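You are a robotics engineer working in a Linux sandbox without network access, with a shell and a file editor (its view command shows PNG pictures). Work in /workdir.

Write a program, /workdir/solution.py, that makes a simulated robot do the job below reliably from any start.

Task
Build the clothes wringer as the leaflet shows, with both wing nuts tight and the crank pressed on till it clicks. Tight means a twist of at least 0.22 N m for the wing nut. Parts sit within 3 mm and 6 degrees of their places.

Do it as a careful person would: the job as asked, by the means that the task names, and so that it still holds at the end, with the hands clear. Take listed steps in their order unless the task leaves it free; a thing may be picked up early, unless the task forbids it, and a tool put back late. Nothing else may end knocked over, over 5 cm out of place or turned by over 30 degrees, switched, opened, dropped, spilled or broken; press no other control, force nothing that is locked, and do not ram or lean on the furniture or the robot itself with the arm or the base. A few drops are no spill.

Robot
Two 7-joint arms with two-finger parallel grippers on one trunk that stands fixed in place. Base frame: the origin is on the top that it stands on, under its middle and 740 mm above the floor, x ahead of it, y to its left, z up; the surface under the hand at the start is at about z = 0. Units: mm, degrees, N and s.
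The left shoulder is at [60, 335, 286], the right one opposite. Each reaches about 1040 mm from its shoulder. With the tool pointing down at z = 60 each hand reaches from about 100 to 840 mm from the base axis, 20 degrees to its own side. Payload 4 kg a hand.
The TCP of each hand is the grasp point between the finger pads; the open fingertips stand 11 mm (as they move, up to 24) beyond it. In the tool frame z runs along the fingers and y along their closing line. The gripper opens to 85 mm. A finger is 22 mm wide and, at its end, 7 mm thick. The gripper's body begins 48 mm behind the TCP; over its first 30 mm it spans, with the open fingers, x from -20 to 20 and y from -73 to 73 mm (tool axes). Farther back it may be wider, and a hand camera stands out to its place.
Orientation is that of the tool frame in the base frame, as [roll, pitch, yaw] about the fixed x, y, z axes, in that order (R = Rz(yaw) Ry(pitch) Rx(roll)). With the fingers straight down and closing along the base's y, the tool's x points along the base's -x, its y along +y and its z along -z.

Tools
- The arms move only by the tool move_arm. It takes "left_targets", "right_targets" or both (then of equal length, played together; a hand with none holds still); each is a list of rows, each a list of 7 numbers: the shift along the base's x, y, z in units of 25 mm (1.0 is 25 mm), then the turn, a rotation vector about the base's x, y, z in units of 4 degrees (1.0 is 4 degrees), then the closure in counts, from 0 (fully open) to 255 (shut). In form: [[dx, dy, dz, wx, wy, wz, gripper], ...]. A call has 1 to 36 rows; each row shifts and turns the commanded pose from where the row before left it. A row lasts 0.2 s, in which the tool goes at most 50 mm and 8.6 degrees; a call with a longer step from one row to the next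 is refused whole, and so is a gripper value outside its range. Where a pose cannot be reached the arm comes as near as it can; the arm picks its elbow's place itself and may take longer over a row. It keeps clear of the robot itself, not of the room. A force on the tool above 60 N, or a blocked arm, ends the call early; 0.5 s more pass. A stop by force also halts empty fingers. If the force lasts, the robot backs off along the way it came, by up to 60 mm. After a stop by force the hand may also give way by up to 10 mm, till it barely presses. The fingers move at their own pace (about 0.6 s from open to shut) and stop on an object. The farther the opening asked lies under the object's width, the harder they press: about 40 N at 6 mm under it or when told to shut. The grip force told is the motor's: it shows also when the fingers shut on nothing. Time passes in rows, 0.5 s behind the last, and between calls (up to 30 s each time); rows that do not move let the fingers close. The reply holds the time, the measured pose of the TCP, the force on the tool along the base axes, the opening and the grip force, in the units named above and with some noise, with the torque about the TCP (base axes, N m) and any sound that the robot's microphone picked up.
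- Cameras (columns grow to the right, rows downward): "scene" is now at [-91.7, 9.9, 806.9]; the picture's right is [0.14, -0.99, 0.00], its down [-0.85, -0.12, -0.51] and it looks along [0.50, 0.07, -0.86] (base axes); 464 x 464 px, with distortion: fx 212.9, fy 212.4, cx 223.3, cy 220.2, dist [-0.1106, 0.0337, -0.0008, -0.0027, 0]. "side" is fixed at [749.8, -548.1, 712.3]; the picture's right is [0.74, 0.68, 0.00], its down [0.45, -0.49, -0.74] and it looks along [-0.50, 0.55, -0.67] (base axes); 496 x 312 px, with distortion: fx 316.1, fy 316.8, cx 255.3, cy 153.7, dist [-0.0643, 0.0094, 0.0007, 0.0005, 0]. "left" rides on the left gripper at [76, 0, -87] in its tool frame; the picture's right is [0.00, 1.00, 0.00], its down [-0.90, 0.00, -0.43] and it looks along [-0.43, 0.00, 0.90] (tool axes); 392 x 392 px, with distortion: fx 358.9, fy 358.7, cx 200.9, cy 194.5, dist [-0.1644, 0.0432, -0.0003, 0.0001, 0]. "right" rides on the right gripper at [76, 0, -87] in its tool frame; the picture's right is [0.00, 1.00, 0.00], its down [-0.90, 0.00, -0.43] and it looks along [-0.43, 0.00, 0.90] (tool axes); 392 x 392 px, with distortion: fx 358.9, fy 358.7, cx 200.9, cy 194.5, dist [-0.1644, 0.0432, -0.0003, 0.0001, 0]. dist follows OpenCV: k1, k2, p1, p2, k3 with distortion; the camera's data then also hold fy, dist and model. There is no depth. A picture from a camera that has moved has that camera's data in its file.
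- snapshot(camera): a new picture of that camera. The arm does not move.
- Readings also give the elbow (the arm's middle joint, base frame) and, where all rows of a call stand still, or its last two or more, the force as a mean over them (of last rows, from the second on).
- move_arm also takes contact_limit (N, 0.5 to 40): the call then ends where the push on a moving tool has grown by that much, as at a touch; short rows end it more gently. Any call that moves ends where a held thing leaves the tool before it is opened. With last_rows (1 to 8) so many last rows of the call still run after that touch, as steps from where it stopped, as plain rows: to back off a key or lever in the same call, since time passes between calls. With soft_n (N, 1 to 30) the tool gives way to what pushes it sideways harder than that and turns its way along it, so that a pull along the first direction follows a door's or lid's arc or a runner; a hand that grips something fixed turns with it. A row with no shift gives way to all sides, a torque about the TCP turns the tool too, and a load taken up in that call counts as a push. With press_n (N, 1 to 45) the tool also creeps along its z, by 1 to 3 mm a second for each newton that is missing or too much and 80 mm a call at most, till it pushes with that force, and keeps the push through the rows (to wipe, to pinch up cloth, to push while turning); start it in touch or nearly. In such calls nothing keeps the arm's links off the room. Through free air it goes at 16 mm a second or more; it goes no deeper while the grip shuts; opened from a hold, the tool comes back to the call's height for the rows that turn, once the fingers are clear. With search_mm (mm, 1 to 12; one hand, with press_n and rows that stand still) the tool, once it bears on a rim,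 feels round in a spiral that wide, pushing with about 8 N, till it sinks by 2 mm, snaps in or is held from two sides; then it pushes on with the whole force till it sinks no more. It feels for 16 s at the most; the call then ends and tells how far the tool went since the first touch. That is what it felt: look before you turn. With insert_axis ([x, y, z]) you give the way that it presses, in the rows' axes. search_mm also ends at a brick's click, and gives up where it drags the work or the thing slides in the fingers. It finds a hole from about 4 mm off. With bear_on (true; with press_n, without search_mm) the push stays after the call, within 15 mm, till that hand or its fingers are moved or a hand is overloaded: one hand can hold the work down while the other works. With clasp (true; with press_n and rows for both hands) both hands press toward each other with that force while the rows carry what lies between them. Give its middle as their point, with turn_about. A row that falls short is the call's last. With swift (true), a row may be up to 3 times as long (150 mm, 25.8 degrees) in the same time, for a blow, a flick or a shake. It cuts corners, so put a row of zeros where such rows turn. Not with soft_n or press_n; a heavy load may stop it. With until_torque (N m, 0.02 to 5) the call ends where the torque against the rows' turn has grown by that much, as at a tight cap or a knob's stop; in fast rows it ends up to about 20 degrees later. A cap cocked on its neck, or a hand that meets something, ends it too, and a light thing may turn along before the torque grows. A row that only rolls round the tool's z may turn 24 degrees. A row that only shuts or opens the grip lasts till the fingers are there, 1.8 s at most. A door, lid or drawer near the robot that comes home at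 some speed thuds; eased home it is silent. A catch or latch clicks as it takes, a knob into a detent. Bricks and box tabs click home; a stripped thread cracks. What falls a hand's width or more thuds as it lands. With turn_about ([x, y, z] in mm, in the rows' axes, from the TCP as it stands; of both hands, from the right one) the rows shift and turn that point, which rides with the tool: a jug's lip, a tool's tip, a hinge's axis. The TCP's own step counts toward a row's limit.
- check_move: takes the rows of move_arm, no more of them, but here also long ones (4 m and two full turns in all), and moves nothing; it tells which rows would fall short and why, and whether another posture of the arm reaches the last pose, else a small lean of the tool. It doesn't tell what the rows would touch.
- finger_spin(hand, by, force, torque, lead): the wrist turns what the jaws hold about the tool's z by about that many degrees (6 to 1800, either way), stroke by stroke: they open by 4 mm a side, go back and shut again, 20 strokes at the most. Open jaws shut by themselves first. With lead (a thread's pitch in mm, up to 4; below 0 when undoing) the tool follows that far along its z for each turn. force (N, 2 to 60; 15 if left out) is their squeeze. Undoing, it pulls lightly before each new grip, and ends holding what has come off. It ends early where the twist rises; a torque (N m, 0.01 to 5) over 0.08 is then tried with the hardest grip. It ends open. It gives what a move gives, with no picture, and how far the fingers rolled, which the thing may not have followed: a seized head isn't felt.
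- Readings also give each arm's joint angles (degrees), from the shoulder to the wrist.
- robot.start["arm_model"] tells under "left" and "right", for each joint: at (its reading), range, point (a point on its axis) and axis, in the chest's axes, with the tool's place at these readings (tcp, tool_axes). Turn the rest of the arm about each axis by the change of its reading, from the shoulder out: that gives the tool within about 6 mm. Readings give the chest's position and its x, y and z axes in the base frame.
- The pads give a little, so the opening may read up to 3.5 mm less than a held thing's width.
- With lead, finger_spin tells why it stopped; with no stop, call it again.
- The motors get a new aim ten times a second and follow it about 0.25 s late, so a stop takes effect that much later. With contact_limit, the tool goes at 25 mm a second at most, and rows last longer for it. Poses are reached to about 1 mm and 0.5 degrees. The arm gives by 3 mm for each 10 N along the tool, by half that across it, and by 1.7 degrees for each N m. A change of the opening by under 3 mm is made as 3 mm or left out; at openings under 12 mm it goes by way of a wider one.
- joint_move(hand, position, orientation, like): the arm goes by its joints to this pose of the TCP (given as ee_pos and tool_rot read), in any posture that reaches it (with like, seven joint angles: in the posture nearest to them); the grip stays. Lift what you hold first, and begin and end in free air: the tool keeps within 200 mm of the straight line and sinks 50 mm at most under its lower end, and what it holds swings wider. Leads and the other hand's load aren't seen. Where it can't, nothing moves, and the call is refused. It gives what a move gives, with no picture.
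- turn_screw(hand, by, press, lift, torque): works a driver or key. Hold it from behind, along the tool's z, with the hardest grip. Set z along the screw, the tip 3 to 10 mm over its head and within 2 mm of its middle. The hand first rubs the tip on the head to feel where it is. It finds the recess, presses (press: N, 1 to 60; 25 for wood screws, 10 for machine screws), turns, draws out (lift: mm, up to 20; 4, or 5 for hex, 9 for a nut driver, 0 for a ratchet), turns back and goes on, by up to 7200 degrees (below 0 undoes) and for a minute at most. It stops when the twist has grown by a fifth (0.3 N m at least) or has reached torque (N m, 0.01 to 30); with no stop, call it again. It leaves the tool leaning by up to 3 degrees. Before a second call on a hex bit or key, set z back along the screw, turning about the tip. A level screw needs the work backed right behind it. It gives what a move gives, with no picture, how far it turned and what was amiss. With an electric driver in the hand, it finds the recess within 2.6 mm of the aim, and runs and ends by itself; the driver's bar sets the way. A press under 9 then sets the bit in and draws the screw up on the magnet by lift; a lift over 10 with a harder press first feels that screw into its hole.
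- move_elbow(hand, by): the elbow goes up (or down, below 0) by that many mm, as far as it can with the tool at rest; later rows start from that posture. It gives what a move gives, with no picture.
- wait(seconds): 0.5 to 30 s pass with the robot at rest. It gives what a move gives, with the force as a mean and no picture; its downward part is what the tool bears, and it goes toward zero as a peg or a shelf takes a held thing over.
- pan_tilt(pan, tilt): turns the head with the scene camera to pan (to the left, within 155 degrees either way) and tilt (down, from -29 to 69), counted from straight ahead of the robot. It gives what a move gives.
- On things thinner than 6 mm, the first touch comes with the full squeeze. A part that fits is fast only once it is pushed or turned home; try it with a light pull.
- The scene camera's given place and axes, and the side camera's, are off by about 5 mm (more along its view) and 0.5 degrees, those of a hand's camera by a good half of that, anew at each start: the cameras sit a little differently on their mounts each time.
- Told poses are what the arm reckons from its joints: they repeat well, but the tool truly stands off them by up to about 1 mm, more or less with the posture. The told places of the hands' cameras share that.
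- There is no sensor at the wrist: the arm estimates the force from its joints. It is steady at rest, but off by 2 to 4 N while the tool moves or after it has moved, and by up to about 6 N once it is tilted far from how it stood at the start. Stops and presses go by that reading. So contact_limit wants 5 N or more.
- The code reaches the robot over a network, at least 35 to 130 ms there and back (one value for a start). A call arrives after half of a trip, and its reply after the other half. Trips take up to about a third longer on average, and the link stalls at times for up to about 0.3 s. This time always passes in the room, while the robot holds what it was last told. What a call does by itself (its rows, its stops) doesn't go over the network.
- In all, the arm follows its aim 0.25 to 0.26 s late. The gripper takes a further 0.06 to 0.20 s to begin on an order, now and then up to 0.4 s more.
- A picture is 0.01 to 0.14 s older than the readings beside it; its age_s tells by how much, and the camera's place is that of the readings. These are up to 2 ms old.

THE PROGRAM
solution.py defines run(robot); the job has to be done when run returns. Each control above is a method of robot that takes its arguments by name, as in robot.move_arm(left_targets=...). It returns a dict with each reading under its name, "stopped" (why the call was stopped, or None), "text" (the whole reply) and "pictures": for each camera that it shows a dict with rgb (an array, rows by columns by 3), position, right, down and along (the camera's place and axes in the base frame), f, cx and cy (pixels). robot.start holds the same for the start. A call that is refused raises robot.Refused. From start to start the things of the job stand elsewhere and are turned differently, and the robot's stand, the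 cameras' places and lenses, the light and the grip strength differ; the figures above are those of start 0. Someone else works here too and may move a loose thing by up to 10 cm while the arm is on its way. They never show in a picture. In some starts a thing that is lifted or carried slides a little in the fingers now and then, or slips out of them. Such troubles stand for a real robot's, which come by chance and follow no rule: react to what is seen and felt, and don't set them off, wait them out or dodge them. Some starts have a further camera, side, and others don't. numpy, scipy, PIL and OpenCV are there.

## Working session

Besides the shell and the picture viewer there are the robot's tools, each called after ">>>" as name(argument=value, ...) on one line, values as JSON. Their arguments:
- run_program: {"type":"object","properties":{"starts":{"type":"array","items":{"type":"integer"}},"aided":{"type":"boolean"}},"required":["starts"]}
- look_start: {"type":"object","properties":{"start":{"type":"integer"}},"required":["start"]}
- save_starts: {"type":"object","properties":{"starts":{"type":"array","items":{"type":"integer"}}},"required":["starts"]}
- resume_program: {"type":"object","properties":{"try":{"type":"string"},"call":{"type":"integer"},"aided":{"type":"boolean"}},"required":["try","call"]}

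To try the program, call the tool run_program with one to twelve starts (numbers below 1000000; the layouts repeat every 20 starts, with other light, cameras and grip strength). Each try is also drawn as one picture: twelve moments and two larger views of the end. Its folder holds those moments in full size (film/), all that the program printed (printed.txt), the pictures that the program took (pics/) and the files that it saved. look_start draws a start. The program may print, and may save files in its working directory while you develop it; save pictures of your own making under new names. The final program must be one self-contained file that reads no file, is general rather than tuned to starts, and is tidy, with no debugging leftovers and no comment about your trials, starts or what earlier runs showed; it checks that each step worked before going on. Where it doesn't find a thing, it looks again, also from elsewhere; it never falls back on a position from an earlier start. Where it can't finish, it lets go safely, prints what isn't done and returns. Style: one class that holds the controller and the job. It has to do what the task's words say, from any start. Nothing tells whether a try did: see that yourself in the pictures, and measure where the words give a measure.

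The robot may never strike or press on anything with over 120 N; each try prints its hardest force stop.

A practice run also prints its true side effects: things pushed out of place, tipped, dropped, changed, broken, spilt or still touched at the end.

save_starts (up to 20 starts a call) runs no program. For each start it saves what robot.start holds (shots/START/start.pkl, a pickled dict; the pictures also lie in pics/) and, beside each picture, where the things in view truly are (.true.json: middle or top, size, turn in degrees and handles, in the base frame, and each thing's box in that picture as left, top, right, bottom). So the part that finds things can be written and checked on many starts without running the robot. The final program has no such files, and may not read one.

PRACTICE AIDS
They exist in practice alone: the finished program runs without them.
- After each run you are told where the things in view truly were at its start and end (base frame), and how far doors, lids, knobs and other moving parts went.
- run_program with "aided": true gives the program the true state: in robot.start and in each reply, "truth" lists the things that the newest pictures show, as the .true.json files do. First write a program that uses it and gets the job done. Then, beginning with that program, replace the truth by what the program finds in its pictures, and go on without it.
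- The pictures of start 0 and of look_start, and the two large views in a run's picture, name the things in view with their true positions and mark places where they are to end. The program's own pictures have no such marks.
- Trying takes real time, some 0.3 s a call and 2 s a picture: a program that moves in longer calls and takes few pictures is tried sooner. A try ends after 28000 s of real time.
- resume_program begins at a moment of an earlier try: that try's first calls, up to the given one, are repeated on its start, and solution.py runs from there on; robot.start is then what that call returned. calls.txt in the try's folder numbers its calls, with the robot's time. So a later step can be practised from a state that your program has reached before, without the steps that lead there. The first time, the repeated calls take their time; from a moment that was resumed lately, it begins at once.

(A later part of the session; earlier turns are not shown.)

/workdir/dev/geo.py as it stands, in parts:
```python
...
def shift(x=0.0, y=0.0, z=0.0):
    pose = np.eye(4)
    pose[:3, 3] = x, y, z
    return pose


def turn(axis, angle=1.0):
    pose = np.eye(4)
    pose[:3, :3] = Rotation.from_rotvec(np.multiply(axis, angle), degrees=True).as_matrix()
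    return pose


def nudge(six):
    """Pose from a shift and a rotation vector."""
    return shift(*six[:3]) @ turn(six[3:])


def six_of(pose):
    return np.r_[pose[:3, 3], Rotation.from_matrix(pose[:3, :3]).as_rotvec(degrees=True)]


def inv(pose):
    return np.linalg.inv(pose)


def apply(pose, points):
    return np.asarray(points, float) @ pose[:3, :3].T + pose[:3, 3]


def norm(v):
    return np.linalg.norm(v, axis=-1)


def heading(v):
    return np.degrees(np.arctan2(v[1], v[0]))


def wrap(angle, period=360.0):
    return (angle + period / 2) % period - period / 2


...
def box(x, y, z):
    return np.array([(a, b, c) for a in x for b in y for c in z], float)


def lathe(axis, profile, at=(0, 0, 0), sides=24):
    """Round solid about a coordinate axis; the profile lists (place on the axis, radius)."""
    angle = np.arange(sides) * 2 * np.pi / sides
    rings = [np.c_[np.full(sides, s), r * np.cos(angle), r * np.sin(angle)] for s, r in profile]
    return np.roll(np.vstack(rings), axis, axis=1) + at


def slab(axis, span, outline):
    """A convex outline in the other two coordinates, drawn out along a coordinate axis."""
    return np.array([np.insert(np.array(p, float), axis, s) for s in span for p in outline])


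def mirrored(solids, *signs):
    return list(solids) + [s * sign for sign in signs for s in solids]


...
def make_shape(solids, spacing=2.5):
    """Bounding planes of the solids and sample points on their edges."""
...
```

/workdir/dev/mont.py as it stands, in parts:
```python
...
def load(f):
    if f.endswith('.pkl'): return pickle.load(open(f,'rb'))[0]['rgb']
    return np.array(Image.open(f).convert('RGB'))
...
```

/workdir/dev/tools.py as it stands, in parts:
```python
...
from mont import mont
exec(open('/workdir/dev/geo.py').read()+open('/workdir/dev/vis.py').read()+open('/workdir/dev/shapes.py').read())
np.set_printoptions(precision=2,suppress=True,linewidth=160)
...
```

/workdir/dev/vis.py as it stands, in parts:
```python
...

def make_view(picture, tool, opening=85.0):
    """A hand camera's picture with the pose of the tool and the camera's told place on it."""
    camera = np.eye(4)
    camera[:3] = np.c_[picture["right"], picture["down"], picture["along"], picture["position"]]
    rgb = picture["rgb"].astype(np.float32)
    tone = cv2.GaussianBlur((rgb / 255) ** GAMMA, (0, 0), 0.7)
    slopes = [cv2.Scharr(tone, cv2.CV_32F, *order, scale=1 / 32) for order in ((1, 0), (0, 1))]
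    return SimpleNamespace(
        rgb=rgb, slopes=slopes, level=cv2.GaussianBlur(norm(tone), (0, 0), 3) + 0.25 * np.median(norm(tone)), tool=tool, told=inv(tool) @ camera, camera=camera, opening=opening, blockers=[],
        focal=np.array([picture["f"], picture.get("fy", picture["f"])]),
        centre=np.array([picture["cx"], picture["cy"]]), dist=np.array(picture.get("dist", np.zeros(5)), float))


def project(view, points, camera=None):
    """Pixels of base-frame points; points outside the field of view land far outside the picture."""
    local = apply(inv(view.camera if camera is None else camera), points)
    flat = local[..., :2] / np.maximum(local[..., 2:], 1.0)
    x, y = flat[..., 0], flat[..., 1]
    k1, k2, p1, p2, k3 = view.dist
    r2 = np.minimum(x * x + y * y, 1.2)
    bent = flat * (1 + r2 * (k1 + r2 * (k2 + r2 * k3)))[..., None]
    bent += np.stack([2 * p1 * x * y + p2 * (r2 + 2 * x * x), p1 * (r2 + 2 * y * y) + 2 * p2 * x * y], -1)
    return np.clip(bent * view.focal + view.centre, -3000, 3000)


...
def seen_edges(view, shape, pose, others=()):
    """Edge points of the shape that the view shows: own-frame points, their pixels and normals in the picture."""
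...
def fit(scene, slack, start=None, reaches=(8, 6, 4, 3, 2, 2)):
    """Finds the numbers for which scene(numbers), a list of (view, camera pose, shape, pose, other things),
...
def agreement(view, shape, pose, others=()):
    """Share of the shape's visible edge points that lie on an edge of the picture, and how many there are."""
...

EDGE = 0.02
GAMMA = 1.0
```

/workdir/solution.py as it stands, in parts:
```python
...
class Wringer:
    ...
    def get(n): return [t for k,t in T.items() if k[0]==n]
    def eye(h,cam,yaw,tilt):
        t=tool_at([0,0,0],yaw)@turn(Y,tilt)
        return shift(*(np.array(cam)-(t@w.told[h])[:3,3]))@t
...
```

```bash
mkdir -p /workdir/src && cd /workdir/src && cp ../dev/geo.py 1_geo.py && python3 - <<'E'
s=open('/workdir/dev/vis.py').read()
s=s.replace("\n\nEDGE = 0.02\nGAMMA = 1.0\n","\n").replace("(rgb / 255) ** GAMMA","rgb / 255").replace(" * GAMMA","").replace("EDGE","0.02")
a=s.index("def make_view"); b=s.index("def project")
s=s[:a]+'''def camera_of(picture):
    camera = np.eye(4)
    camera[:3] = np.c_[picture["right"], picture["down"], picture["along"], picture["position"]]
    return camera


def make_view(picture, tool, mount, blockers):
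    """A hand camera's picture, with the poses of the tool and the camera and what stands in the way."""
    rgb = picture["rgb"].astype(np.float32)
    tone = cv2.GaussianBlur(rgb / 255, (0, 0), 0.7)
    return SimpleNamespace(
        rgb=rgb, tool=tool, camera=tool @ mount, blockers=blockers,
        slopes=[cv2.Scharr(tone, cv2.CV_32F, *order, scale=1 / 32) for order in ((1, 0), (0, 1))],
        level=cv2.GaussianBlur(norm(tone), (0, 0), 3) + 0.25 * np.median(norm(tone)),
        focal=np.array([picture["f"], picture.get("fy", picture["f"])]),
        centre=np.array([picture["cx"], picture["cy"]]), dist=np.array(picture.get("dist", np.zeros(5)), float))


'''+s[b:]
open('3_vis.py','w').write(s)
E
cat > 2_parts.py <<'E'


# ---------------------------------------------------------------- the wringer's parts and the hand

HALF_TURN = turn(Z, 180)
DOWN = np.diag([-1.0, 1.0, -1.0, 1.0])
SIDE = {"left": 1, "right": -1}
UPRIGHT, STUD, FRAME_TOP, STUD_TOP = 95.0, 18.0, 165.8, 202.0


def frame_solids():
    cheek = slab(0, (88.4, 101.6), [(6.85, 11.5), (37.3, 11.5), (27.9, FRAME_TOP), (9.45, FRAME_TOP), (6.85, 160.8)])
    sill = box((88.4, 101.6), (-6.85, 6.85), (11.5, 44))
    stud = lathe(2, [(FRAME_TOP, 3.8), (STUD_TOP, 3.8)], (UPRIGHT, STUD, 0))
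    return [box((-122, 122), (-55, 55), (2, 11.5))] + mirrored([cheek, cheek * [1, -1, 1], sill, stud], [-1, -1, 1])


def pan_solids():
    walls = [box((-74, 74), (27.3, 28.3), (0, 22.3)), box((73, 74), (-28.3, 28.3), (0, 22.3))]
    return [box((-74, 74), (-28.3, 28.3), (0, 1))] + mirrored(walls, [-1, -1, 1])


def block_solids(half):
    flange = box((8.15, 12.6), (-12.8, 12.8), (-half, half))
    return [box((-8.15, 8.15), (-6, 6), (-half, half))] + mirrored([flange], [-1, 1, 1])


def roller_solids(end):
    body = lathe(0, [(-79.7, 18.5), (-78.2, 20), (78.2, 20), (79.7, 18.5)], sides=32)
    return [body, lathe(0, [(-110, 5), (end, 5)])]


def spring_solids():
    def leaf(a, b, half):
        return slab(1, (-half, half), [a, b, (b[0], b[1] + 3.5), (a[0], a[1] + 3.5)])
    arm = [leaf((18, 13.6), (50.5, 8.4), 13), leaf((50.5, 8.4), (84.8, 0.5), 13), leaf((84.8, 0), (106, 0), 5.6)]
    return [leaf((-18, 13.6), (18, 13.6), 13)] + mirrored(arm, [-1, 1, 1])


def bar_solids():
    hole_rim = lathe(2, [(15, 4.65), (16.3, 4.65)], (UPRIGHT, STUD, 0), 16)
    return [box((-110, 110), (-29, 29), (0, 16))] + mirrored([hole_rim], [-1, -1, 1])


def nut_solids():
    wing = slab(1, (-1.8, 1.8), [(7.2, 2.6), (11.5, 2.6), (19.5, 12.2), (19.9, 21.1), (12.9, 22.7), (7.2, 12)])
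    bore_rim = lathe(2, [(11, 4.3), (12.3, 4.3)], sides=12)
    return [lathe(2, [(0, 9), (12, 9)]), bore_rim] + mirrored([wing], [-1, 1, 1])


def crank_solids():
    handle = lathe(0, [(24.5, 6.8), (32.4, 10.1), (63, 12.3), (69.5, 7.75)], (0, 0, -47.3))
    return [lathe(0, [(0, 11.7), (24.5, 11.7)]), box((16.4, 24.5), (-6.5, 6.5), (-53.7, -9)), handle]


def tip_reach(opening):
    """How far the fingertips stand beyond the TCP."""
    return np.sqrt(57.15 ** 2 - (opening / 2 - 5.2) ** 2) - 32.4


def pad_solids(opening):
    tip = tip_reach(opening)
    outline = [(-10.9, tip - 37.3), (10.9, tip - 37.3), (10.9, tip - 3.3), (8.1, tip), (-8.1, tip), (-10.9, tip - 3.3)]
    return mirrored([slab(1, (opening / 2, opening / 2 + 6.6), outline)], [1, -1, 1])


def finger_solids(opening):
    """The fingers with a margin, as they hide things from the hand's camera."""
    tip = tip_reach(opening)
    return mirrored([box((-12, 12), (opening / 2 - 0.3, opening / 2 + 9), (tip - 40, tip + 1)),
                     box((-15, 15), (opening / 2 - 2, opening / 2 + 30), (-60, tip - 36))], [1, -1, 1])


def grasp(tip, width, yaw=0.0, lean=0.0):
    """A hold with the fingertips at a point of the part, from above."""
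    return SimpleNamespace(tool=shift(*tip) @ turn(Z, yaw) @ DOWN @ turn(Y, lean) @ shift(z=-tip_reach(width)),
                           width=width)


FRAME = make_shape(frame_solids())
SHAPES = {
    "drip pan": make_shape(pan_solids()),
    "bearing block": make_shape(block_solids(11), 1.5),
    "crank roller": make_shape(roller_solids(146) + [lathe(0, [(122.3, 9), (126.6, 9)])]),
    "top roller": make_shape(roller_solids(110)),
    "pressure block": make_shape(block_solids(14), 1.5),
    "leaf spring": make_shape(spring_solids()),
    "top bar": make_shape(bar_solids()),
    "wing nut": make_shape(nut_solids(), 1.5),
    "wringer crank": make_shape(crank_solids(), 1.5),
}


def lean_of(pose):
    """Rotation vector that leans a tool from pointing straight down to this pose."""
    axis = np.cross(-Z, pose[:3, 2])
    return axis / max(norm(axis), 1e-9) * np.degrees(np.arctan2(norm(axis), -pose[2, 2]))


def yaw_of(pose):
    return heading((turn(-lean_of(pose)) @ pose @ DOWN)[:3, 0])


def tool_at(point, yaw, lean=(0, 0, 0)):
    return shift(*point) @ turn(lean) @ turn(Z, yaw) @ DOWN


def easy_yaw(hand, pose):
    """The yaw at which the last joint is near the middle of its range."""
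    return heading(pose[:2, 3] - [60, 335 * SIDE[hand]]) + 175 * SIDE[hand]


def strain(hand, pose):
    return abs(wrap(yaw_of(pose) - easy_yaw(hand, pose)))


def about(pose, six):
    """The pose shifted and turned about its own origin, along the base's axes."""
    return shift(*(pose[:3, 3] + six[:3])) @ turn(six[3:]) @ shift(*-pose[:3, 3]) @ pose
E
cat > 4_ctl.py <<'E'


# ---------------------------------------------------------------- the controller and the job

class Wringer:
    def __init__(self, robot):
        self.robot = robot
        self.state = robot.start
        self.closure = {hand: 0 for hand in SIDE}
        self.told = {hand: inv(self.tool(hand)) @ camera_of(robot.start["pictures"][hand]) for hand in SIDE}
        self.mount = dict(self.told)
        self.frame = None
        self.built = []

    def call(self, control, **arguments):
        self.state = getattr(self.robot, control)(**arguments)
        return not self.state["stopped"]

    def tool(self, hand):
        pose = shift(*self.state[hand + "_ee_pos"])
        pose[:3, :3] = Rotation.from_euler("xyz", self.state[hand + "_tool_rot"], degrees=True).as_matrix()
        return pose

    def opening(self, hand):
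        return self.state[hand + "_opening"]

    def follow(self, hand, poses, **options):
        """Runs the tool through the poses; False where something stopped it."""
        rows = [[*((b - a)[:3, 3] / 25), *(six_of(b @ inv(a))[3:] / 4), self.closure[hand]]
                for a, b in zip([self.tool(hand)] + poses, poses)]
        return all(self.call("move_arm", **{hand + "_targets": np.array(rows[i:i + 36]).tolist()}, **options)
                   for i in range(0, len(rows), 36))

    def route(self, hand, start, goal, step):
        """Poses on the straight way, turning the way round that the last joint allows."""
        guess = easy_yaw(hand, start) - SIDE[hand] * self.state[hand + "_joint angles"][6]
        first = guess + wrap(yaw_of(start) - guess)
        last = easy_yaw(hand, goal) + wrap(yaw_of(goal) - easy_yaw(hand, goal))
        if norm(six_of(inv(start) @ goal)[3:]) < 15 and norm((goal - start)[:2, 3]) < 30:
            last = first + wrap(last - first)
        a, b = np.r_[start[:3, 3], first, lean_of(start)], np.r_[goal[:3, 3], last, lean_of(goal)]
        count = int(np.ceil(max(norm((b - a)[:3]) / step, (abs(last - first) + norm((b - a)[4:])) / 8, 1)))
        return [tool_at(v[:3], v[3], v[4:]) for v in np.linspace(a, b, count + 1)[1:]]

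    def move(self, hand, goal, step=35.0, **options):
        return self.follow(hand, self.route(hand, self.tool(hand), goal, step) + [goal], **options)

    def settle(self, hand, goal):
        """Takes up the last tenths of a millimetre."""
        for _ in range(5):
            miss = six_of(inv(goal) @ self.tool(hand))
            if norm(miss[:3]) < 0.3 and norm(miss[3:]) < 0.15:
                break
            self.follow(hand, [goal])

    def rise(self, hand, z, step=25.0):
        here = self.tool(hand)
        return here[2, 3] > z - 2 or self.move(hand, shift(z=z - here[2, 3]) @ here, step)

    def travel(self, hand, goal):
        """Up, across above everything, and down to the goal."""
        level = max(goal[2, 3], 290)
        done = self.rise(hand, level) and self.move(hand, shift(z=level - goal[2, 3]) @ goal)
        self.call("move_elbow", hand=hand, by=300)
        return done and self.move(hand, goal, 25)

    def grip(self, hand, opening):
        self.closure[hand] = int(np.clip(round(255 * (1 - opening / 85)), 0, 255))
        return self.follow(hand, [self.tool(hand)] * 3)

    def park(self, hand):
        self.travel(hand, tool_at([330, 470 * SIDE[hand], 340], 90 * SIDE[hand]))

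    def look(self, hand):
        picture = self.robot.snapshot(camera=hand)["pictures"][hand]
        tool = camera_of(picture) @ inv(self.told[hand])
        return make_view(picture, tool, self.mount[hand], [(make_shape(finger_solids(self.opening(hand)), 50), tool)])

    def calibrate(self, hand):
        """Finds the camera's true place on the hand, and the frame's pose, from four sides."""
        views = []
        for yaw in 90 * SIDE[hand] * np.array([1, 2, 3, 3.5]):
            self.travel(hand, tool_at(np.r_[self.frame[:2, 3] - 45 * turn(Z, yaw)[:2, 0], 300], yaw))
            views.append(self.look(hand))
        pads = make_shape(pad_solids(85.2))
        bare = [SimpleNamespace(**{**vars(view), "blockers": []}) for view in views]

        def scene(n):
            mount, frame = self.told[hand] @ nudge(n[3:]), about(self.frame, [n[0], n[1], 0, 0, 0, n[2]])
            return ([(view, view.tool @ mount, FRAME, frame, ()) for view in views]
                    + [(view, view.tool @ mount, pads, view.tool, ()) for view in bare])

        found = fit(scene, [6, 6, 3, 2, 2.5, 3.5, 0.2, 0.2, 0.2], reaches=(20, 16, 12, 8, 6, 4, 3, 2, 2))
        self.mount[hand] = self.told[hand] @ nudge(found[3:])
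        self.frame = about(self.frame, [found[0], found[1], 0, 0, 0, found[2]])
        log('calibrate', hand, found, [agreement(v, s, p) for v, _, s, p, _ in scene(found)])  #DEV

    def assembly(self):
        return [(FRAME, self.frame)] + [(SHAPES[name], self.frame @ place) for name, place in self.built]

    def refine(self, view, shape, pose, slack, others=(), reaches=(12, 8, 6, 4, 3, 2, 2)):
        found = fit(lambda n: [(view, view.camera, shape, about(pose, n), others)], slack, reaches=reaches)
        pose = about(pose, found)
        log('refine', found, agreement(view, shape, pose, others))  #DEV
        return pose

    def refine_frame(self, view, others=()):
        self.frame = self.refine(view, FRAME, self.frame, [2, 2, 0.7, 0.1, 0.1, 0.5], [*self.assembly()[1:], *others], (6, 4, 3, 2, 2))

    def in_hand(self, view, shape, held):
        """The part's pose in the tool's frame: it can slide and turn between the pads."""
        centre = shift(z=12)
        found = fit(lambda n: [(view, view.camera, shape, view.tool @ centre @ nudge(n) @ inv(centre) @ held, ())],
                    [3, 0.4, 2, 0.5, 3, 0.7], reaches=(14, 10, 8, 6, 4, 3, 2, 2))
        held = centre @ nudge(found) @ inv(centre) @ held
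        log('in hand', found, agreement(view, shape, view.tool @ held))  #DEV
        return held
E
cat > 0_dev.py <<'E'
import pickle as _pk, time as _t, os as _os
np.set_printoptions(precision=2, suppress=True, linewidth=200)
def log(*a):
    with open('log.txt', 'a') as f: print(*a, file=f)
class Spy:
    """numbers the calls, logs them and keeps the truth"""
    def __init__(s, r, n=0):
        s.r = r; s.start = r.start; s.Refused = r.Refused; s.n = n; s.truth = r.start.get('truth'); s.t0=_t.time(); s.quiet=False
    def __getattr__(s, name):
        def f(**k):
            s.n += 1
            o = getattr(s.r, name)(**k)
            if name == 'snapshot':
                s.truth = o.get('truth'); s.pic = o['pictures'][k['camera']]
                log(f'#{s.n} snap', k['camera'])
            elif name == 'check_move': log(f'#{s.n} check', o['text'])
            else:
                h = k.get('hand') or ('left' if 'left_targets' in k else 'right')
                opt = {a: b for a, b in k.items() if 'targets' not in a and a != 'hand'}
                extra = [l for l in o['text'].split('\n') if l and not l.startswith(('time','left_','right_','chest','head'))]
                log(f"#{s.n} t{o['time']:.0f}/{_t.time()-s.t0:.0f} {name if name!='move_arm' else len(k[h+'_targets'])} {h[0]}", opt or '', np.array(o[h+'_ee_pos']), np.array(o[h+'_tool_rot']), 'F', np.array(o.get(h+'_mean force', o[h+'_contact_force'])), 'T', np.array(o[h+'_torque']), 'o', o[h+'_opening'], o[h+'_grip_force'], 'j7', o[h+'_joint angles'][6], o['stopped'] or '', extra or '')
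            return o
        return f
def overlay(view, items, tag, scale=2):
    im = cv2.resize(view.rgb.clip(0, 255).astype(np.uint8), None, fx=scale, fy=scale, interpolation=cv2.INTER_CUBIC)
    for i, (shape, pose) in enumerate(items):
        for q in seen_edges(view, shape, pose, items[:i] + items[i+1:])[1]:
            cv2.circle(im, tuple(int(round(x)) for x in (q + 0.5) * scale - 0.5), 1, (0, 255, 255) if i else (255, 0, 255), -1)
    cv2.imwrite(tag + '.jpg', im[::-1, ::-1, ::-1])
def keep(w, tag):
    _pk.dump({k: v for k, v in vars(w).items() if k not in ('robot', 'state')}, open(f'state_{w.robot.n}.pkl', 'wb')); log('==== KEEP', tag, w.robot.n)
def true_pose(t):
    n = t['name']; P = shift(*t['centre']) @ turn(Z, t['yaw'])
    if n == 'wringer frame': return P @ shift(z=-101)
    if n == 'drip pan': return P @ shift(z=-11)
    if 'block' in n: return P
    if n == 'crank roller': return P @ turn(Z, 90) @ shift(x=-18)
    if n == 'top roller': return P @ turn(Z, 90)
    if n == 'leaf spring': return P @ shift(z=-9)
    if n == 'top bar': return P @ shift(z=-8)
    if n == 'wing nut': return P @ turn(X, t['tilt']) @ shift(z=-11.5)
    if n == 'wringer crank': return P @ turn(Z, -90) @ turn(X, 90) @ shift(-35, 0, 24)
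    return P
E
cat > exp1.py <<'E'

    def pick(self, hand, name, pose, hold):
        shape = SHAPES[name]
        self.grip(hand, 85)
        self.travel(hand, shift(z=70) @ pose @ hold.tool)
        view = self.look(hand)
        pose = self.refine(view, shape, pose, [4, 4, 1, 0.5, 0.5, 5])
        overlay(view, [(shape, pose)], f'o{self.robot.n:03d}_pick')
        goal = pose @ hold.tool
        self.grip(hand, hold.width + 14)
        self.move(hand, shift(z=30) @ goal)
        self.settle(hand, shift(z=30) @ goal)
        self.move(hand, goal, 4, contact_limit=8)
        held = inv(self.tool(hand)) @ pose
        self.grip(hand, hold.width - (3 if name == 'drip pan' else 8))
        self.rise(hand, 100, 10)
        view = self.look(hand)
        held = self.in_hand(view, shape, held)
        overlay(view, [(shape, view.tool @ held)], f'o{self.robot.n:03d}_held')
        return held

    def put(self, hand, name, held, hold, place, hover, depth):
        shape = SHAPES[name]
        goal = lambda z: shift(z=z) @ self.frame @ place @ inv(held)
        self.travel(hand, goal(hover))
        view = self.look(hand)
        held = self.in_hand(view, shape, held)
        self.refine_frame(view, [(shape, view.tool @ held)])
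        overlay(view, [(shape, view.tool @ held)] + self.assembly(), f'o{self.robot.n:03d}_hover')
        self.settle(hand, goal(hover))
        self.move(hand, goal(depth + 8), 4, contact_limit=8) and self.move(hand, goal(depth), 1, contact_limit=6)
        log('rest at', six_of(inv(self.frame @ place) @ self.tool(hand) @ held))
        view = self.look(hand)
        overlay(view, [(shape, view.tool @ self.in_hand(view, shape, held))] + self.assembly(), f'o{self.robot.n:03d}_down')
        self.grip(hand, hold.width + 10)
        self.rise(hand, 240, 15)
        self.grip(hand, 85)
        view = self.look(hand)
        pose = self.refine(view, shape, self.frame @ place, [2, 2, 3, 2, 2, 2], self.assembly())
        overlay(view, [(shape, pose)] + self.assembly(), f'o{self.robot.n:03d}_done')
        log('seen at', six_of(inv(self.frame @ place) @ pose))
        for t in self.robot.truth:
            if t['name'] == name: log('TRUE', t, apply(inv(self.frame), t['centre']))
        self.built.append((name, place))
        keep(self, name)

def run(robot):
    robot = Spy(robot)
    w = Wringer(robot)
    w.T = {}
    for t in robot.start['truth']: w.T.setdefault(t['name'], []).append(true_pose(t))
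    w.frame = w.T['wringer frame'][0]
    for h in SIDE: w.park(h)
    w.calibrate('right'); w.park('right'); w.calibrate('left'); keep(w, 'cal')
    def job(hand, name, i, hold, place, hover, depth):
        pose = min([w.T[name][i] @ s for s in ([np.eye(4)] if name == 'crank roller' else [np.eye(4), HALF_TURN])], key=lambda p: strain(hand, p @ hold.tool))
        held = w.pick(hand, name, pose, hold)
        w.put(hand, name, held, hold, place, hover, depth)
    job('left', 'drip pan', 0, grasp((-22, 0, 6), 57.5, 180), shift(z=12), 30, -3); w.park('left')
    job('right', 'bearing block', 0, grasp((0, 0, -1), 26, 90), shift(95, 0, 55), 130, 80)
    job('right', 'bearing block', 1, grasp((0, -9, -1), 26, 270), shift(-95, 0, 55) @ HALF_TURN, 130, 42); w.park('right')
    job('left', 'crank roller', 0, grasp((-22, 0, -9), 40, 180), shift(0, 0, 71), 110, -8)
    job('left', 'top roller', 0, grasp((-22, 0, -9), 40, 180), shift(0, 0, 111), 70, -8); w.park('left')
E
cat 1_geo.py 0_dev.py 2_parts.py 3_vis.py 4_ctl.py exp1.py > ../solution.py; python3 -c "
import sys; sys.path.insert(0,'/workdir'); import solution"
```

```text
(no output)
```

>>> run_program(starts=[3], aided=true)

```text
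start 3: the program crashed; ended at 147 s after 88 calls; force stops 0; side effects: none; picture: runs/008_start3/film.png
truly, at the start (base frame, mm): wringer frame middle [343.0, 42.0, 101.0], turned -97.0 degrees; drip pan middle [280.0, 293.0, 15.0], turned 0.0 degrees; bearing block middle [187.0, -205.0, 15.0], turned -90.0 degrees; pressure block middle [317.0, -191.0, 18.0], turned -95.0 degrees; bearing block middle [249.0, -205.0, 15.0], turned -90.0 degrees; pressure block middle [373.0, -205.0, 18.0], turned -90.0 degrees; crank roller middle [280.0, 441.0, 24.0], turned -90.0 degrees; top roller middle [265.0, 371.0, 24.0], turned -90.0 degrees; leaf spring middle [280.0, -269.0, 13.0], turned 0.0 degrees; top bar middle [280.0, -351.0, 12.0], turned 0.0 degrees; wing nut middle [197.0, 155.0, 16.0], turned -3.0 degrees; wing nut middle [156.0, 70.0, 13.0], turned 175.0 degrees; wringer crank middle [188.0, -14.0, 17.0], turned -4.0 degrees; wringer leaflet middle [535.0, -220.0, 133.0], turned -90.0 degrees; roller tray middle [280.0, 365.0, 7.0], turned -90.0 degrees; wringer tray middle [280.0, -285.0, 7.0], turned -90.0 degrees
truly, at the end (base frame, mm): wringer frame middle [343.0, 42.0, 101.0], turned -97.0 degrees; drip pan middle [280.0, 293.0, 15.0], turned 0.0 degrees; bearing block middle [187.0, -205.0, 15.0], turned -90.0 degrees; pressure block middle [317.0, -191.0, 18.0], turned -95.0 degrees; bearing block middle [249.0, -205.0, 15.0], turned -90.0 degrees; pressure block middle [373.0, -205.0, 18.0], turned -90.0 degrees; crank roller middle [280.0, 441.0, 24.0], turned -90.0 degrees; top roller middle [265.0, 371.0, 24.0], turned -90.0 degrees; leaf spring middle [280.0, -269.0, 13.0], turned 0.0 degrees; top bar middle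 [280.0, -351.0, 12.0], turned 0.0 degrees; wing nut middle [197.0, 155.0, 16.0], turned -3.0 degrees; wing nut middle [156.0, 70.0, 13.0], turned 175.0 degrees; wringer crank middle [188.0, -14.0, 17.0], turned -4.0 degrees; wringer tray middle [280.0, -285.0, 7.0], turned -90.0 degrees; crank tray middle [191.0, 55.0, 8.0], turned -93.0 degrees; wringer leaflet middle [535.0, -220.0, 133.0], turned -90.0 degrees
Traceback (most recent call last):
  File "solution.py", line 580, in run
    job('right', 'bearing block', 0, grasp((0, 0, -1), 26, 90), shift(95, 0, 55), 130, 80)
    ~~~^^^^^^^^^^^^^^^^^^^^^^^^^^^^^^^^^^^^^^^^^^^^^^^^^^^^^^^^^^^^^^^^^^^^^^^^^^^^^^^^^^^
  File "solution.py", line 577, in job
    held = w.pick(hand, name, pose, hold)
  File "solution.py", line 532, in pick
    self.settle(hand, shift(z=30) @ goal)
    ~~~~~~~~~~~^^^^^^^^^^^^^^^^^^^^^^^^^^
  File "solution.py", line 457, in settle
    self.follow(hand, [goal])
    ~~~~~~~~~~~^^^^^^^^^^^^^^
  File "solution.py", line 434, in follow
    return all(self.call("move_arm", **{hand + "_targets": np.array(rows[i:i + 36]).tolist()}, **options)
  File "solution.py", line 434, in <genexpr>
    return all(self.call("move_arm", **{hand + "_targets": np.array(rows[i:i + 36]).tolist()}, **options)
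               ~~~~~~~~~^^^^^^^^^^^^^^^^^^^^^^^^^^^^^^^^^^^^^^^^^^^^^^^^^^^^^^^^^^^^^^^^^^^^^^^^^^^^^^^^^
  File "solution.py", line 419, in call
    self.state = getattr(self.robot, control)(**arguments)
                 ~~~~~~~~~~~~~~~~~~~~~~~~~~~~^^^^^^^^^^^^^
  File "solution.py", line 115, in f
    o = getattr(s.r, name)(**k)
Refused: row 1 steps farther than a row can; nothing moved
```

```bash
cd /workdir/runs/008_start3; grep -v '^#' log.txt; tail -52 log.txt | cut -c1-230
```

```text
calibrate right [ 1.52  1.49 -0.34 -4.53 -0.55 -4.88 -0.35  0.06  0.15] [(0.49204545454545456, 880), (0.3851185609157809, 1223), (0.37945945945945947, 925), (0.33274802458296754, 1139), (0.684931506849315, 146), (0.7534246575342466, 146), (0.678082191780822, 146), (0.8424657534246576, 146)]
calibrate left [-0.72 -1.24  0.02 -0.3   0.    4.32  0.06 -0.04  0.07] [(0.7014755959137344, 881), (0.4942434210526316, 1216), (0.6557191392978482, 883), (0.5344827586206896, 1218), (0.8225806451612904, 124), (0.8306451612903226, 124), (0.8306451612903226, 124), (0.8951612903225806, 124)]
==== KEEP cal 44
refine [ 1.75  0.84  1.5   0.   -0.18  0.13] (0.9398496240601504, 266)
in hand [-0.11  0.17  5.91 -0.25 -9.99  0.29] (0.31511254019292606, 311)
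in hand [-2.53  0.05  2.75 -0.06 -1.47 -0.01] (0.23511904761904762, 336)
refine [ 0.35  0.11 -0.02  0.02 -0.01 -0.02] (0.9038461538461539, 260)
rest at [ 0.33  0.08  8.83 -0.49 -0.04  0.13]
in hand [-0.88  0.3   1.44 -0.43 -0.21  0.11] (0.2619047619047619, 336)
refine [-0.79 -0.65 -0.95 -0.17 -0.22 -1.48] (0.34226190476190477, 336)
seen at [ 0.74 -0.7  -0.95  0.24 -0.14 -1.48]
TRUE {'name': 'drip pan', 'centre': [280.0, 293.0, 15.0], 'size': [150.0, 58.0, 22.0], 'yaw': 0.0, 'tilt': 0, 'foot_top_z': [4.0, 26.0]} [-240.4   -95.65   14.94]
==== KEEP drip pan 76
refine [ 1.05  1.81 -0.18 -0.1   0.02  0.2 ] (0.9162995594713657, 227)
#47 t87/66 move_elbow l {'by': 300} [258.6 292.4 289.1] [-179.9    0.2   -0.5] F [-1.7 -0.7  0.4] T [ 0.26 -0.12  0.02] o 85.1 0.0 j7 -16.3  ['left hand out of reach, approached as far as the arm can: row 1']
#48 t91/69 9 l  [257.6 292.8  99.8] [-179.9   -0.2   -0.1] F [-2.8  1.1  0.1] T [-0.03 -0.32 -0.04] o 85.1 0.0 j7 -64.4  ["left joints allow a turn about the tool's z of: [280.0, -130.0]"]
#49 snap left
refine [ 1.75  0.84  1.5   0.   -0.18  0.13] (0.9398496240601504, 266)
#50 t93/71 3 l  [257.6 293.   99.8] [-179.9   -0.2    0.4] F [-3.21  0.64 -0.01] T [ 0.05 -0.35 -0.03] o 72.3 0.1 j7 -64.7  ["left joints allow a turn about the tool's z of: [280.0, -130.0]"]
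#51 t94/71 3 l  [257.8 293.7  98.3] [-179.9   -0.2    0.1] F [-3.   0.5 -0.4] T [-0.07 -0.47 -0.15] o 72.3 0.0 j7 -77.2  ['left hand out of reach, approached as far as the arm can: row 1 (row 1: joint 4 at its end (1 is at the sho
#52 t95/72 1 l  [259.2 292.9  94.2] [-179.9    0.3    0.1] F [-2.1 -0.6  0.2] T [-0.06 -0.22 -0.03] o 72.3 0.1 j7 -87.2  ['left hand out of reach, approached as far as the arm can: row 1 (row 1: joint 4 at its end (1 is at the sho
#53 t96/73 1 l  [260.2 292.8  91.1] [-179.9    0.3    0. ] F [-3.2 -0.1  0.6] T [ 0.1  -0.44  0.1 ] o 72.3 0.1 j7 -89.3  ['left hand out of reach, approached as far as the arm can: row 1 (row 1: joint 4 at its end (1 is at the sho
#54 t97/73 1 l  [261.1 292.8  88.1] [-179.9    0.3    0. ] F [-3.1 -0.2 -0.3] T [ 0.11 -0.56  0.  ] o 72.3 0.1 j7 -90.9  ['left hand out of reach, approached as far as the arm can: row 1 (row 1: joint 4 at its end (1 is at the sho
#55 t98/74 1 l  [262.  292.7  84. ] [-179.9    0.3    0. ] F [-1.3  0.2  0.3] T [ 0.1  -0.18 -0.05] o 72.3 0.1 j7 -92.6  ['left hand out of reach, approached as far as the arm can: row 1 (row 1: joint 4 at its end (1 is at the sho
#56 t99/75 1 l  [263.1 292.9  81.8] [-179.9    0.8    0. ] F [-1.5  0.3  0.4] T [ 0.07 -0.02  0.02] o 72.3 0.1 j7 -92.7  ['left hand out of reach, approached as far as the arm can: row 1 (row 1: joint 4 at its end (1 is at the sho
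#57 t100/75 14 l {'contact_limit': 8} [263.6 292.4  77.6] [-180.     0.8    0. ] F [-2.2  0.1  1.1] T [ 0.07 -0.21  0.06] o 72.3 0.0 j7 -94.3  ['left hand out of reach, approached as far as the arm can: row 2 (row 2: joint 4 at it
#58 t101/76 3 l  [263.6 292.4  77.6] [-180.     0.8    0. ] F [-2.25  0.22  1.05] T [ 0.04 -0.2   0.07] o 55.0 0.1 j7 -94.3  ["left joints allow a turn about the tool's z of: [280.0, -120.0]"]
#59 t103/77 4 l  [263.7 292.4 100.6] [-180.     0.8    0. ] F [-2.8  0.2 -0.2] T [ 0.07 -0.24 -0.05] o 55.0 0.2 j7 -89.0  ["left joints allow a turn about the tool's z of: [230.0, -180.0]"]
#60 snap left
in hand [-0.11  0.17  5.91 -0.25 -9.99  0.29] (0.31511254019292606, 311)
#61 t105/80 9 l  [263.3 292.6 290. ] [-179.9    0.8    0. ] F [-2.5  0.5  0.2] T [-0.04 -0.29  0.03] o 55.0 0.1 j7 -70.5  ["left joints allow a turn about the tool's z of: [290.0, -150.0]"]
#62 t109/82 15 l  [345.   62.4 289.8] [-179.7   -9.   -97.1] F [-3.5  0.2 -0.9] T [-0.06 -0.44  0.08] o 55.0 0.2 j7 -4.0  ["left joints allow a turn about the tool's z of: [190.0, -220.0]"]
#63 t113/85 move_elbow l {'by': 300} [344.9  62.8 289.9] [-179.7   -9.   -97. ] F [-2.8 -0.1  0.2] T [ 0.06 -0.36  0.  ] o 55.0 0.1 j7 56.1  ['left hand out of reach, approached as far as the arm can: row 1']
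#64 t115/86 8 l  [344.9  63.4 119.7] [-179.7   -9.   -97. ] F [-2.2 -1.4  0.1] T [ 0.27 -0.19  0.09] o 55.0 0.0 j7 50.2  ["left joints allow a turn about the tool's z of: [180.0, -300.0]"]
#65 snap left
in hand [-2.53  0.05  2.75 -0.06 -1.47 -0.01] (0.23511904761904762, 336)
refine [ 0.35  0.11 -0.02  0.02 -0.01 -0.02] (0.9038461538461539, 260)
#66 t116/87 1 l  [346.1  61.2 123.2] [-179.7  -10.3  -97.4] F [-3.  -0.3 -0.1] T [ 0.08 -0.33  0.1 ] o 55.0 0.0 j7 52.2  ["left joints allow a turn about the tool's z of: [180.0, -300.0]"]
#67 t117/88 1 l  [344.9  61.2 123.4] [-179.7  -10.3  -97.4] F [-3.4  0.1 -0.4] T [ 0.03 -0.22  0.04] o 55.0 0.0 j7 52.1  ["left joints allow a turn about the tool's z of: [180.0, -300.0]"]
#68 t118/89 1 l  [344.9  62.2 122.6] [-179.6  -10.8  -96.9] F [-2.7 -0.9  0.4] T [ 0.05 -0.26  0.13] o 55.0 0.0 j7 52.3  ["left joints allow a turn about the tool's z of: [180.0, -300.0]"]
#69 t118/89 1 l  [345.3  60.8 122.9] [-179.6  -10.3  -97.4] F [-2.8 -0.2  0.4] T [ 0.12 -0.29  0.13] o 55.0 0.0 j7 52.0  ["left joints allow a turn about the tool's z of: [180.0, -300.0]"]
#70 t119/90 1 l  [344.6  61.9 122.5] [-179.7  -10.3  -97.4] F [-3.4 -0.9  0.4] T [ 0.21 -0.38 -0.02] o 55.0 0.0 j7 52.2  ["left joints allow a turn about the tool's z of: [180.0, -300.0]"]
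#71 t122/92 8 l {'contact_limit': 8} [346.   61.1 101.8] [179.8 -10.5 -97. ] F [-2.1  0.3  0.8] T [ 0.1  -0.16  0.03] o 55.0 0.0 j7 51.5 stopped in row 8 (left hand): the force on the tool changed by as much as was asked; the comm
rest at [ 0.33  0.08  8.83 -0.49 -0.04  0.13]
#72 snap left
in hand [-0.88  0.3   1.44 -0.43 -0.21  0.11] (0.2619047619047619, 336)
#73 t123/94 3 l  [346.1  61.  101.9] [179.9 -10.6 -97. ] F [-2.26  0.39  0.81] T [ 0.09 -0.18  0.04] o 67.2 0.0 j7 51.6  ["left joints allow a turn about the tool's z of: [180.0, -300.0]"]
#74 t126/96 11 l  [345.9  61.1 240.6] [179.9 -10.6 -97. ] F [-3.  -1.7 -0.5] T [ 0.19 -0.44 -0.01] o 67.2 0.0 j7 56.5  ["left joints allow a turn about the tool's z of: [190.0, -250.0]"]
#75 t128/97 3 l  [346.   61.1 240.7] [179.9 -10.6 -97. ] F [-2.8  -1.78 -0.43] T [ 0.17 -0.42 -0.01] o 85.1 0.0 j7 56.5  ["left joints allow a turn about the tool's z of: [190.0, -250.0]"]
#76 snap left
refine [-0.79 -0.65 -0.95 -0.17 -0.22 -1.48] (0.34226190476190477, 336)
seen at [ 0.74 -0.7  -0.95  0.24 -0.14 -1.48]
TRUE {'name': 'drip pan', 'centre': [280.0, 293.0, 15.0], 'size': [150.0, 58.0, 22.0], 'yaw': 0.0, 'tilt': 0, 'foot_top_z': [4.0, 26.0]} [-240.4   -95.65   14.94]
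==== KEEP drip pan 76
#77 t130/99 5 l  [346.   60.8 340. ] [180.  -10.6 -97. ] F [-1.2 -0.9 -1. ] T [ 0.12 -0.01  0.05] o 85.1 0.1 j7 57.4  ["left joints allow a turn about the tool's z of: [180.0, -240.0]"]
#78 t133/101 13 l  [330.8 470.4 338.8] [179.8  -0.1 -90.2] F [-2.7  0.2  1. ] T [-0.06 -0.32  0.05] o 85.1 0.2 j7 117.9  ["left joints allow a turn about the tool's z of: [50.0, -290.0]"]
#79 t134/102 move_elbow l {'by': 300} [330.7 470.5 339.9] [179.8  -0.1 -90.3] F [-2.9 -0.2  1.1] T [ 0.07 -0.33 -0.1 ] o 85.1 0.1 j7 117.9  ['left hand out of reach, approached as far as the arm can: row 1']
#80 t135/103 2 l  [330.1 470.1 340. ] [-179.7    0.   -89.8] F [-3.3  0.4  0. ] T [ 0.03 -0.33 -0.05] o 85.1 0.1 j7 117.6  ["left joints allow a turn about the tool's z of: [50.0, -290.0]"]
#81 t136/103 3 r  [ 330.6 -469.9  340.4] [-179.9    0.2   89.8] F [ 0.17 -1.1  -2.79] T [0.2  0.03 0.11] o 85.1 0.1 j7 116.8  ["right joints allow a turn about the tool's z of: [290.0, -50.0]"]
#82 t139/106 13 r  [ 186.4 -205.   290.1] [180.    0.1   0. ] F [ 0.2 -2.3 -0.9] T [ 0.09 -0.06  0.04] o 85.1 0.1 j7 -13.9  ["right joints allow a turn about the tool's z of: [100.0, -220.0]"]
#83 t141/107 move_elbow r {'by': 300} [ 186.3 -205.   289.9] [-180.     0.2    0.1] F [ 0.2 -2.2 -0.8] T [ 0.07 -0.02  0.09] o 85.1 0.1 j7 -28.9  ['right hand out of reach, approached as far as the arm can: row 1']
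#84 t144/109 9 r  [ 187.4 -204.6  130.1] [179.8   0.2  -0.1] F [-0.7 -3.4  1. ] T [ 0.28 -0.09 -0.01] o 85.1 0.1 j7 -65.5  ['right hand out of reach, approached as far as the arm can: row 8 (row 8: joint 4 at its end (1 is at the 
#85 snap right
refine [ 1.05  1.81 -0.18 -0.1   0.02  0.2 ] (0.9162995594713657, 227)
#86 t146/111 3 r  [ 187.1 -204.9  130.1] [179.8  -0.4  -0.1] F [-0.5  -2.2   0.91] T [ 0.07 -0.11 -0.03] o 40.0 0.1 j7 -65.6  ["right joints allow a turn about the tool's z of: [120.0, -320.0]"]
#87 t147/111 3 r  [ 187.8 -204.6  128.4] [179.8   0.2  -0.1] F [ 0.2 -2.2  0.5] T [ 0.12 -0.07 -0.09] o 40.0 0.1 j7 -73.4  ['right hand out of reach, approached as far as the arm can: row 1 (row 1: joint 4 at its end (1 is at the 
```

```bash
cd /workdir; python3 - <<'E'
import pickle,numpy as np
np.set_printoptions(precision=2,suppress=True,linewidth=160)
s=pickle.load(open('shots/3/start.pkl','rb'))
print(s['arm_model']['left']); print(s['left_ee_pos'], s['chest position'])
cal=pickle.load(open('dev/cal.pkl','rb'))
for h in ('left','right'): print(cal['/workdir/runs/006_start3',h])
E
grep -n '#71 ' runs/008_start3/log.txt;  grep -n '#57 ' runs/008_start3/log.txt; head -30 runs/008_start3/log.txt | cut -c1-200
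```

```text
{'at': [-33.11, 18.86, -70.59, 87.98, 17.88, 85.74, 142.14], 'range': [[-175.0, 175.0], [-126.0, 126.0], [-175.0, 175.0], [2.0, 145.0], [-175.0, 175.0], [-117.0, 117.0], [-175.0, 175.0]], 'point': [[60.0, 330.0, -128.3], [57.1, 334.5, 0.0], [110.5, 377.0, 199.1], [163.9, 409.3, 400.2], [324.5, 276.9, 386.7], [407.8, 212.0, 378.8], [407.9, 212.0, 211.4]], 'axis': [[0.0, 0.0, -1.0], [-0.5463, 0.8376, 0.0], [0.2707, 0.1766, 0.9463], [0.566, 0.766, -0.3049], [0.7878, -0.6115, -0.074], [0.6133, 0.7899, 0.0013], [0.0011, 0.0008, -1.0]], 'slides': [False, False, False, False, False, False, False], 'tcp': [408.0, 212.1, 69.3], 'tool_axes': [[-1.0, -0.0005, -0.0011], [-0.0005, 1.0, 0.0008], [0.0011, 0.0008, -1.0]]}
[407.9, 212.1, 354.9] [-0.0, -0.1, 285.6]
[-0.54  0.64 -0.39  0.22 -0.62  4.89 -0.03 -0.13  0.14]
[-1.49  1.19 -0.16 -4.19 -0.1  -5.22 -0.29  0.01 -0.04]
78:#71 t122/92 8 l {'contact_limit': 8} [346.   61.1 101.8] [179.8 -10.5 -97. ] F [-2.1  0.3  0.8] T [ 0.1  -0.16  0.03] o 55.0 0.0 j7 51.5 stopped in row 8 (left hand): the force on the tool changed by as much as was asked; the commanded pose now lies on the row's line, as far along as the tool got ["left joints allow a turn about the tool's z of: [180.0, -300.0]", "stopped in row 8 (left hand): the force on the tool changed by as much as was asked; the commanded pose now lies on the row's line, as far along as the tool got"]
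61:#57 t100/75 14 l {'contact_limit': 8} [263.6 292.4  77.6] [-180.     0.8    0. ] F [-2.2  0.1  1.1] T [ 0.07 -0.21  0.06] o 72.3 0.0 j7 -94.3  ['left hand out of reach, approached as far as the arm can: row 2 (row 2: joint 4 at its end (1 is at the shoulder); short by 4.0 mm and 0.0 degrees)', "left joints allow a turn about the tool's z of: [280.0, -120.0]"]
#1 t3/2 13 l  [329.6 470.8 340.3] [-179.9    0.   -90. ] F [-1.3 -1.2  0.6] T [ 0.34 -0.2  -0.02] o 85.1 0.2 j7 118.0  ["left joints allow a turn about the tool's z of: [50.0, -290.0]"]
#2 t4/3 move_elbow l {'by': 300} [329.6 470.5 340.4] [-179.9    0.1  -90.1] F [-1.4 -1.2  0.7] T [ 0.35 -0.22 -0.02] o 85.1 0.1 j7 118.0  ['left hand out of reach, approached as far as the arm can: ro
#3 t5/4 2 l  [330.8 469.2 340.3] [-179.9    0.1  -90.1] F [-2.3 -0.2  0.7] T [ 0.1  -0.33  0.01] o 85.1 0.1 j7 117.6  ["left joints allow a turn about the tool's z of: [130.0, -290.0]"]
#4 t8/6 13 r  [ 329.8 -469.6  339.7] [179.9  -0.1  89.8] F [ 0.3  0.9 -1.2] T [-0.17  0.07  0.16] o 85.1 0.0 j7 117.8  ["right joints allow a turn about the tool's z of: [290.0, -50.0]"]
#5 t9/7 move_elbow r {'by': 300} [ 329.7 -469.7  339.8] [179.9  -0.1  89.9] F [ 0.3  0.9 -1.2] T [-0.19  0.06  0.15] o 85.1 0.1 j7 117.8  ['right hand out of reach, approached as far as the arm can: r
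#6 t10/7 2 r  [ 329.7 -469.7  339.7] [179.9  -0.1  89.9] F [ 0.3  0.8 -1.2] T [-0.18  0.06  0.15] o 85.1 0.0 j7 117.8  ["right joints allow a turn about the tool's z of: [290.0, -50.0]"]
#7 t14/10 17 r  [343.1  87.2 299.6] [-179.8    0.2   90.2] F [-0.2 -1.7 -1.4] T [ 0.03 -0.02  0.33] o 85.1 0.1 j7 18.0  ["right joints allow a turn about the tool's z of: [220.0, -180.0]"]
#8 t16/11 move_elbow r {'by': 300} [343.   86.7 300. ] [-179.9    0.2   90.2] F [ 0.1 -1.1 -0.4] T [-0.17  0.01  0.23] o 85.1 0.0 j7 26.8  ['right hand out of reach, approached as far as the arm can: 
#9 t17/12 2 r  [343.1  86.8 300. ] [-179.9    0.2   90.2] F [ 0.1 -1.1 -0.4] T [-0.16 -0.02  0.24] o 85.1 0.1 j7 26.8  ["right joints allow a turn about the tool's z of: [220.0, -180.0]"]
#10 snap right
#11 t20/15 13 r  [386.9  42.7 300.8] [-179.8   -0.3   -0.2] F [-0.1 -1.  -1.3] T [-0.07  0.05  0.18] o 85.1 0.1 j7 -48.9  ["right joints allow a turn about the tool's z of: [140.0, -270.0]"]
#12 t21/15 move_elbow r {'by': 300} [387.   42.5 300.7] [-179.8   -0.3   -0.1] F [-0.1 -0.9 -1.3] T [-0.12  0.05  0.19] o 85.1 0.0 j7 -48.8  ['right hand out of reach, approached as far as the arm can
#13 t22/16 2 r  [388.8  41.9 299.1] [179.7   0.2  -0.1] F [-1.1 -0.7 -0.5] T [-0.1  -0.03  0.22] o 85.1 0.0 j7 -48.6  ["right joints allow a turn about the tool's z of: [140.0, -270.0]"]
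#14 snap right
#15 t26/19 13 r  [342.7  -2.4 300.6] [179.9   0.1 -89.9] F [ 0.6 -1.5 -1.3] T [0.06 0.02 0.01] o 85.1 0.1 j7 -133.7  ["right joints allow a turn about the tool's z of: [50.0, -360.0]"]
#16 t27/20 move_elbow r {'by': 300} [342.8  -2.3 300.6] [179.9   0.1 -89.8] F [ 0.2 -1.6 -1.3] T [ 0.04 -0.04 -0.01] o 85.1 0.0 j7 -133.6  ['right hand out of reach, approached as far as the arm can: 
#17 t28/21 2 r  [343.   -2.9 300.5] [-179.7   -0.2  -90.1] F [ 1.  -0.6 -1.8] T [-0.11  0.17  0.04] o 85.1 0.0 j7 -134.3  ["right joints allow a turn about the tool's z of: [50.0, -360.0]"]
#18 snap right
#19 t36/27 36 r  [314.5   7.7 300.1] [-180.     0.1 -166.5] F [-0.4 -2.6 -1.2] T [ 0.14 -0.04  0.17] o 85.1 0.2 j7 129.7  ["right joints allow a turn about the tool's z of: [360.0, -90.0]"]
#20 t37/28 5 r  [311.2   9.2 300.3] [ 179.9    0.3 -134.6] F [ 1.9 -1.2 -0.3] T [-0.01  0.14  0.22] o 85.1 0.0 j7 158.3  ["right joints allow a turn about the tool's z of: [360.0, -60.0]"]
#21 t39/29 move_elbow r {'by': 300} [311.    8.9 300.4] [ 179.9    0.1 -134.8] F [ 1.2 -1.3 -1.1] T [0.08 0.05 0.22] o 85.1 0.0 j7 163.7  ['right hand out of reach, approached as far as the arm can: r
#22 t40/29 2 r  [310.8  10.1 300.1] [ 179.9    0.1 -134.8] F [ 0.2 -1.6 -1.7] T [ 0.07 -0.08  0.22] o 85.1 0.1 j7 163.5  ["right joints allow a turn about the tool's z of: [360.0, -60.0]"]
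#23 snap right
calibrate right [ 1.52  1.49 -0.34 -4.53 -0.55 -4.88 -0.35  0.06  0.15] [(0.49204545454545456, 880), (0.3851185609157809, 1223), (0.37945945945945947, 925), (0.33274802458296754, 1139), (0.68493150684
#24 t42/32 3 r  [311.1   9.8 340. ] [ 179.9    0.1 -135.3] F [ 1.4 -1.9 -2.1] T [-0.04  0.36  0.18] o 85.1 0.1 j7 163.7  ["right joints allow a turn about the tool's z of: [360.0, -10.0]"]
#25 t46/35 18 r  [ 329.3 -469.1  339.5] [-179.8   -0.3   90.2] F [-0.4 -1.  -1.9] T [ 0.19 -0.07  0.09] o 85.1 0.2 j7 117.7  ["right joints allow a turn about the tool's z of: [290.0, -50.0]"]
#26 t47/35 move_elbow r {'by': 300} [ 329.3 -468.9  339.5] [-179.8   -0.3   90.3] F [-0.4 -0.9 -2. ] T [ 0.15 -0.04  0.09] o 85.1 0.0 j7 117.7  ['right hand out of reach, approached as far as the arm 
#27 t48/36 2 r  [ 330.6 -469.9  340.4] [-179.9    0.3   89.8] F [-0.5 -0.7 -2.5] T [ 0.13 -0.05  0.09] o 85.1 0.1 j7 116.8  ["right joints allow a turn about the tool's z of: [290.0, -50.0]"]
#28 t52/39 15 l  [344.8  -1.  299.5] [179.8  -0.1 -89.8] F [-2.1  1.  -0.4] T [ 0.03 -0.27  0.01] o 85.1 0.0 j7 71.7  ["left joints allow a turn about the tool's z of: [120.0, -270.0]"]
#29 t54/40 move_elbow l {'by': 300} [344.9  -0.6 299.7] [179.8  -0.2 -89.8] F [-2.4  1.5  0.7] T [-0.01 -0.24 -0.04] o 85.1 0.0 j7 54.7  ['left hand out of reach, approached as far as the arm can: row
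```

```bash
cd /workdir/src; cat > exp2.py <<'E'

def run(robot):
    robot = Spy(robot)
    w = Wringer(robot)
    h='right'
    cmd=w.tool(h)[:3,3].copy()
    def go(d,n,extra=0,tag='',**o):
        nonlocal cmd
        d=np.array(d,float); cmd=cmd+d
        w.state=robot.r.move_arm(right_targets=[[*(d/n/25),0,0,0,0]]*n+[[0]*7]*extra,**o)
        log(tag,d,n,extra,'err',w.tool(h)[:3,3]-cmd,six_of(w.tool(h)@inv(DOWN))[3:],'F',np.array(w.state['right_contact_force']),w.state['time'])
    log('start',cmd)
    go(np.array([360,-60,260])-cmd,8)
    for i in range(3): go([0,0,0],5)
    for i in range(8): go([0.3,0,0],1)
    for i in range(8): go([-0.3,0,0],1)
    for i in range(8): go([0,0.3,0],1)
    for i in range(8): go([0,-0.3,0],1)
    for n in (1,3,10):
        for i in range(3): go([0,0,-10],n)
        for i in range(2): go([0,0,15],n)
    for i in range(4): go([0,0,-5],5,contact_limit=6)
    for i in range(4): go([0.5,0.5,-3],3)
    for i in range(4): go([-0.5,-0.5,-3],3)
    for i in range(3): go([0,0,-3],3,5)
E
cat 1_geo.py 0_dev.py 2_parts.py 3_vis.py 4_ctl.py exp2.py > ../solution.py
```

```text
(no output)
```

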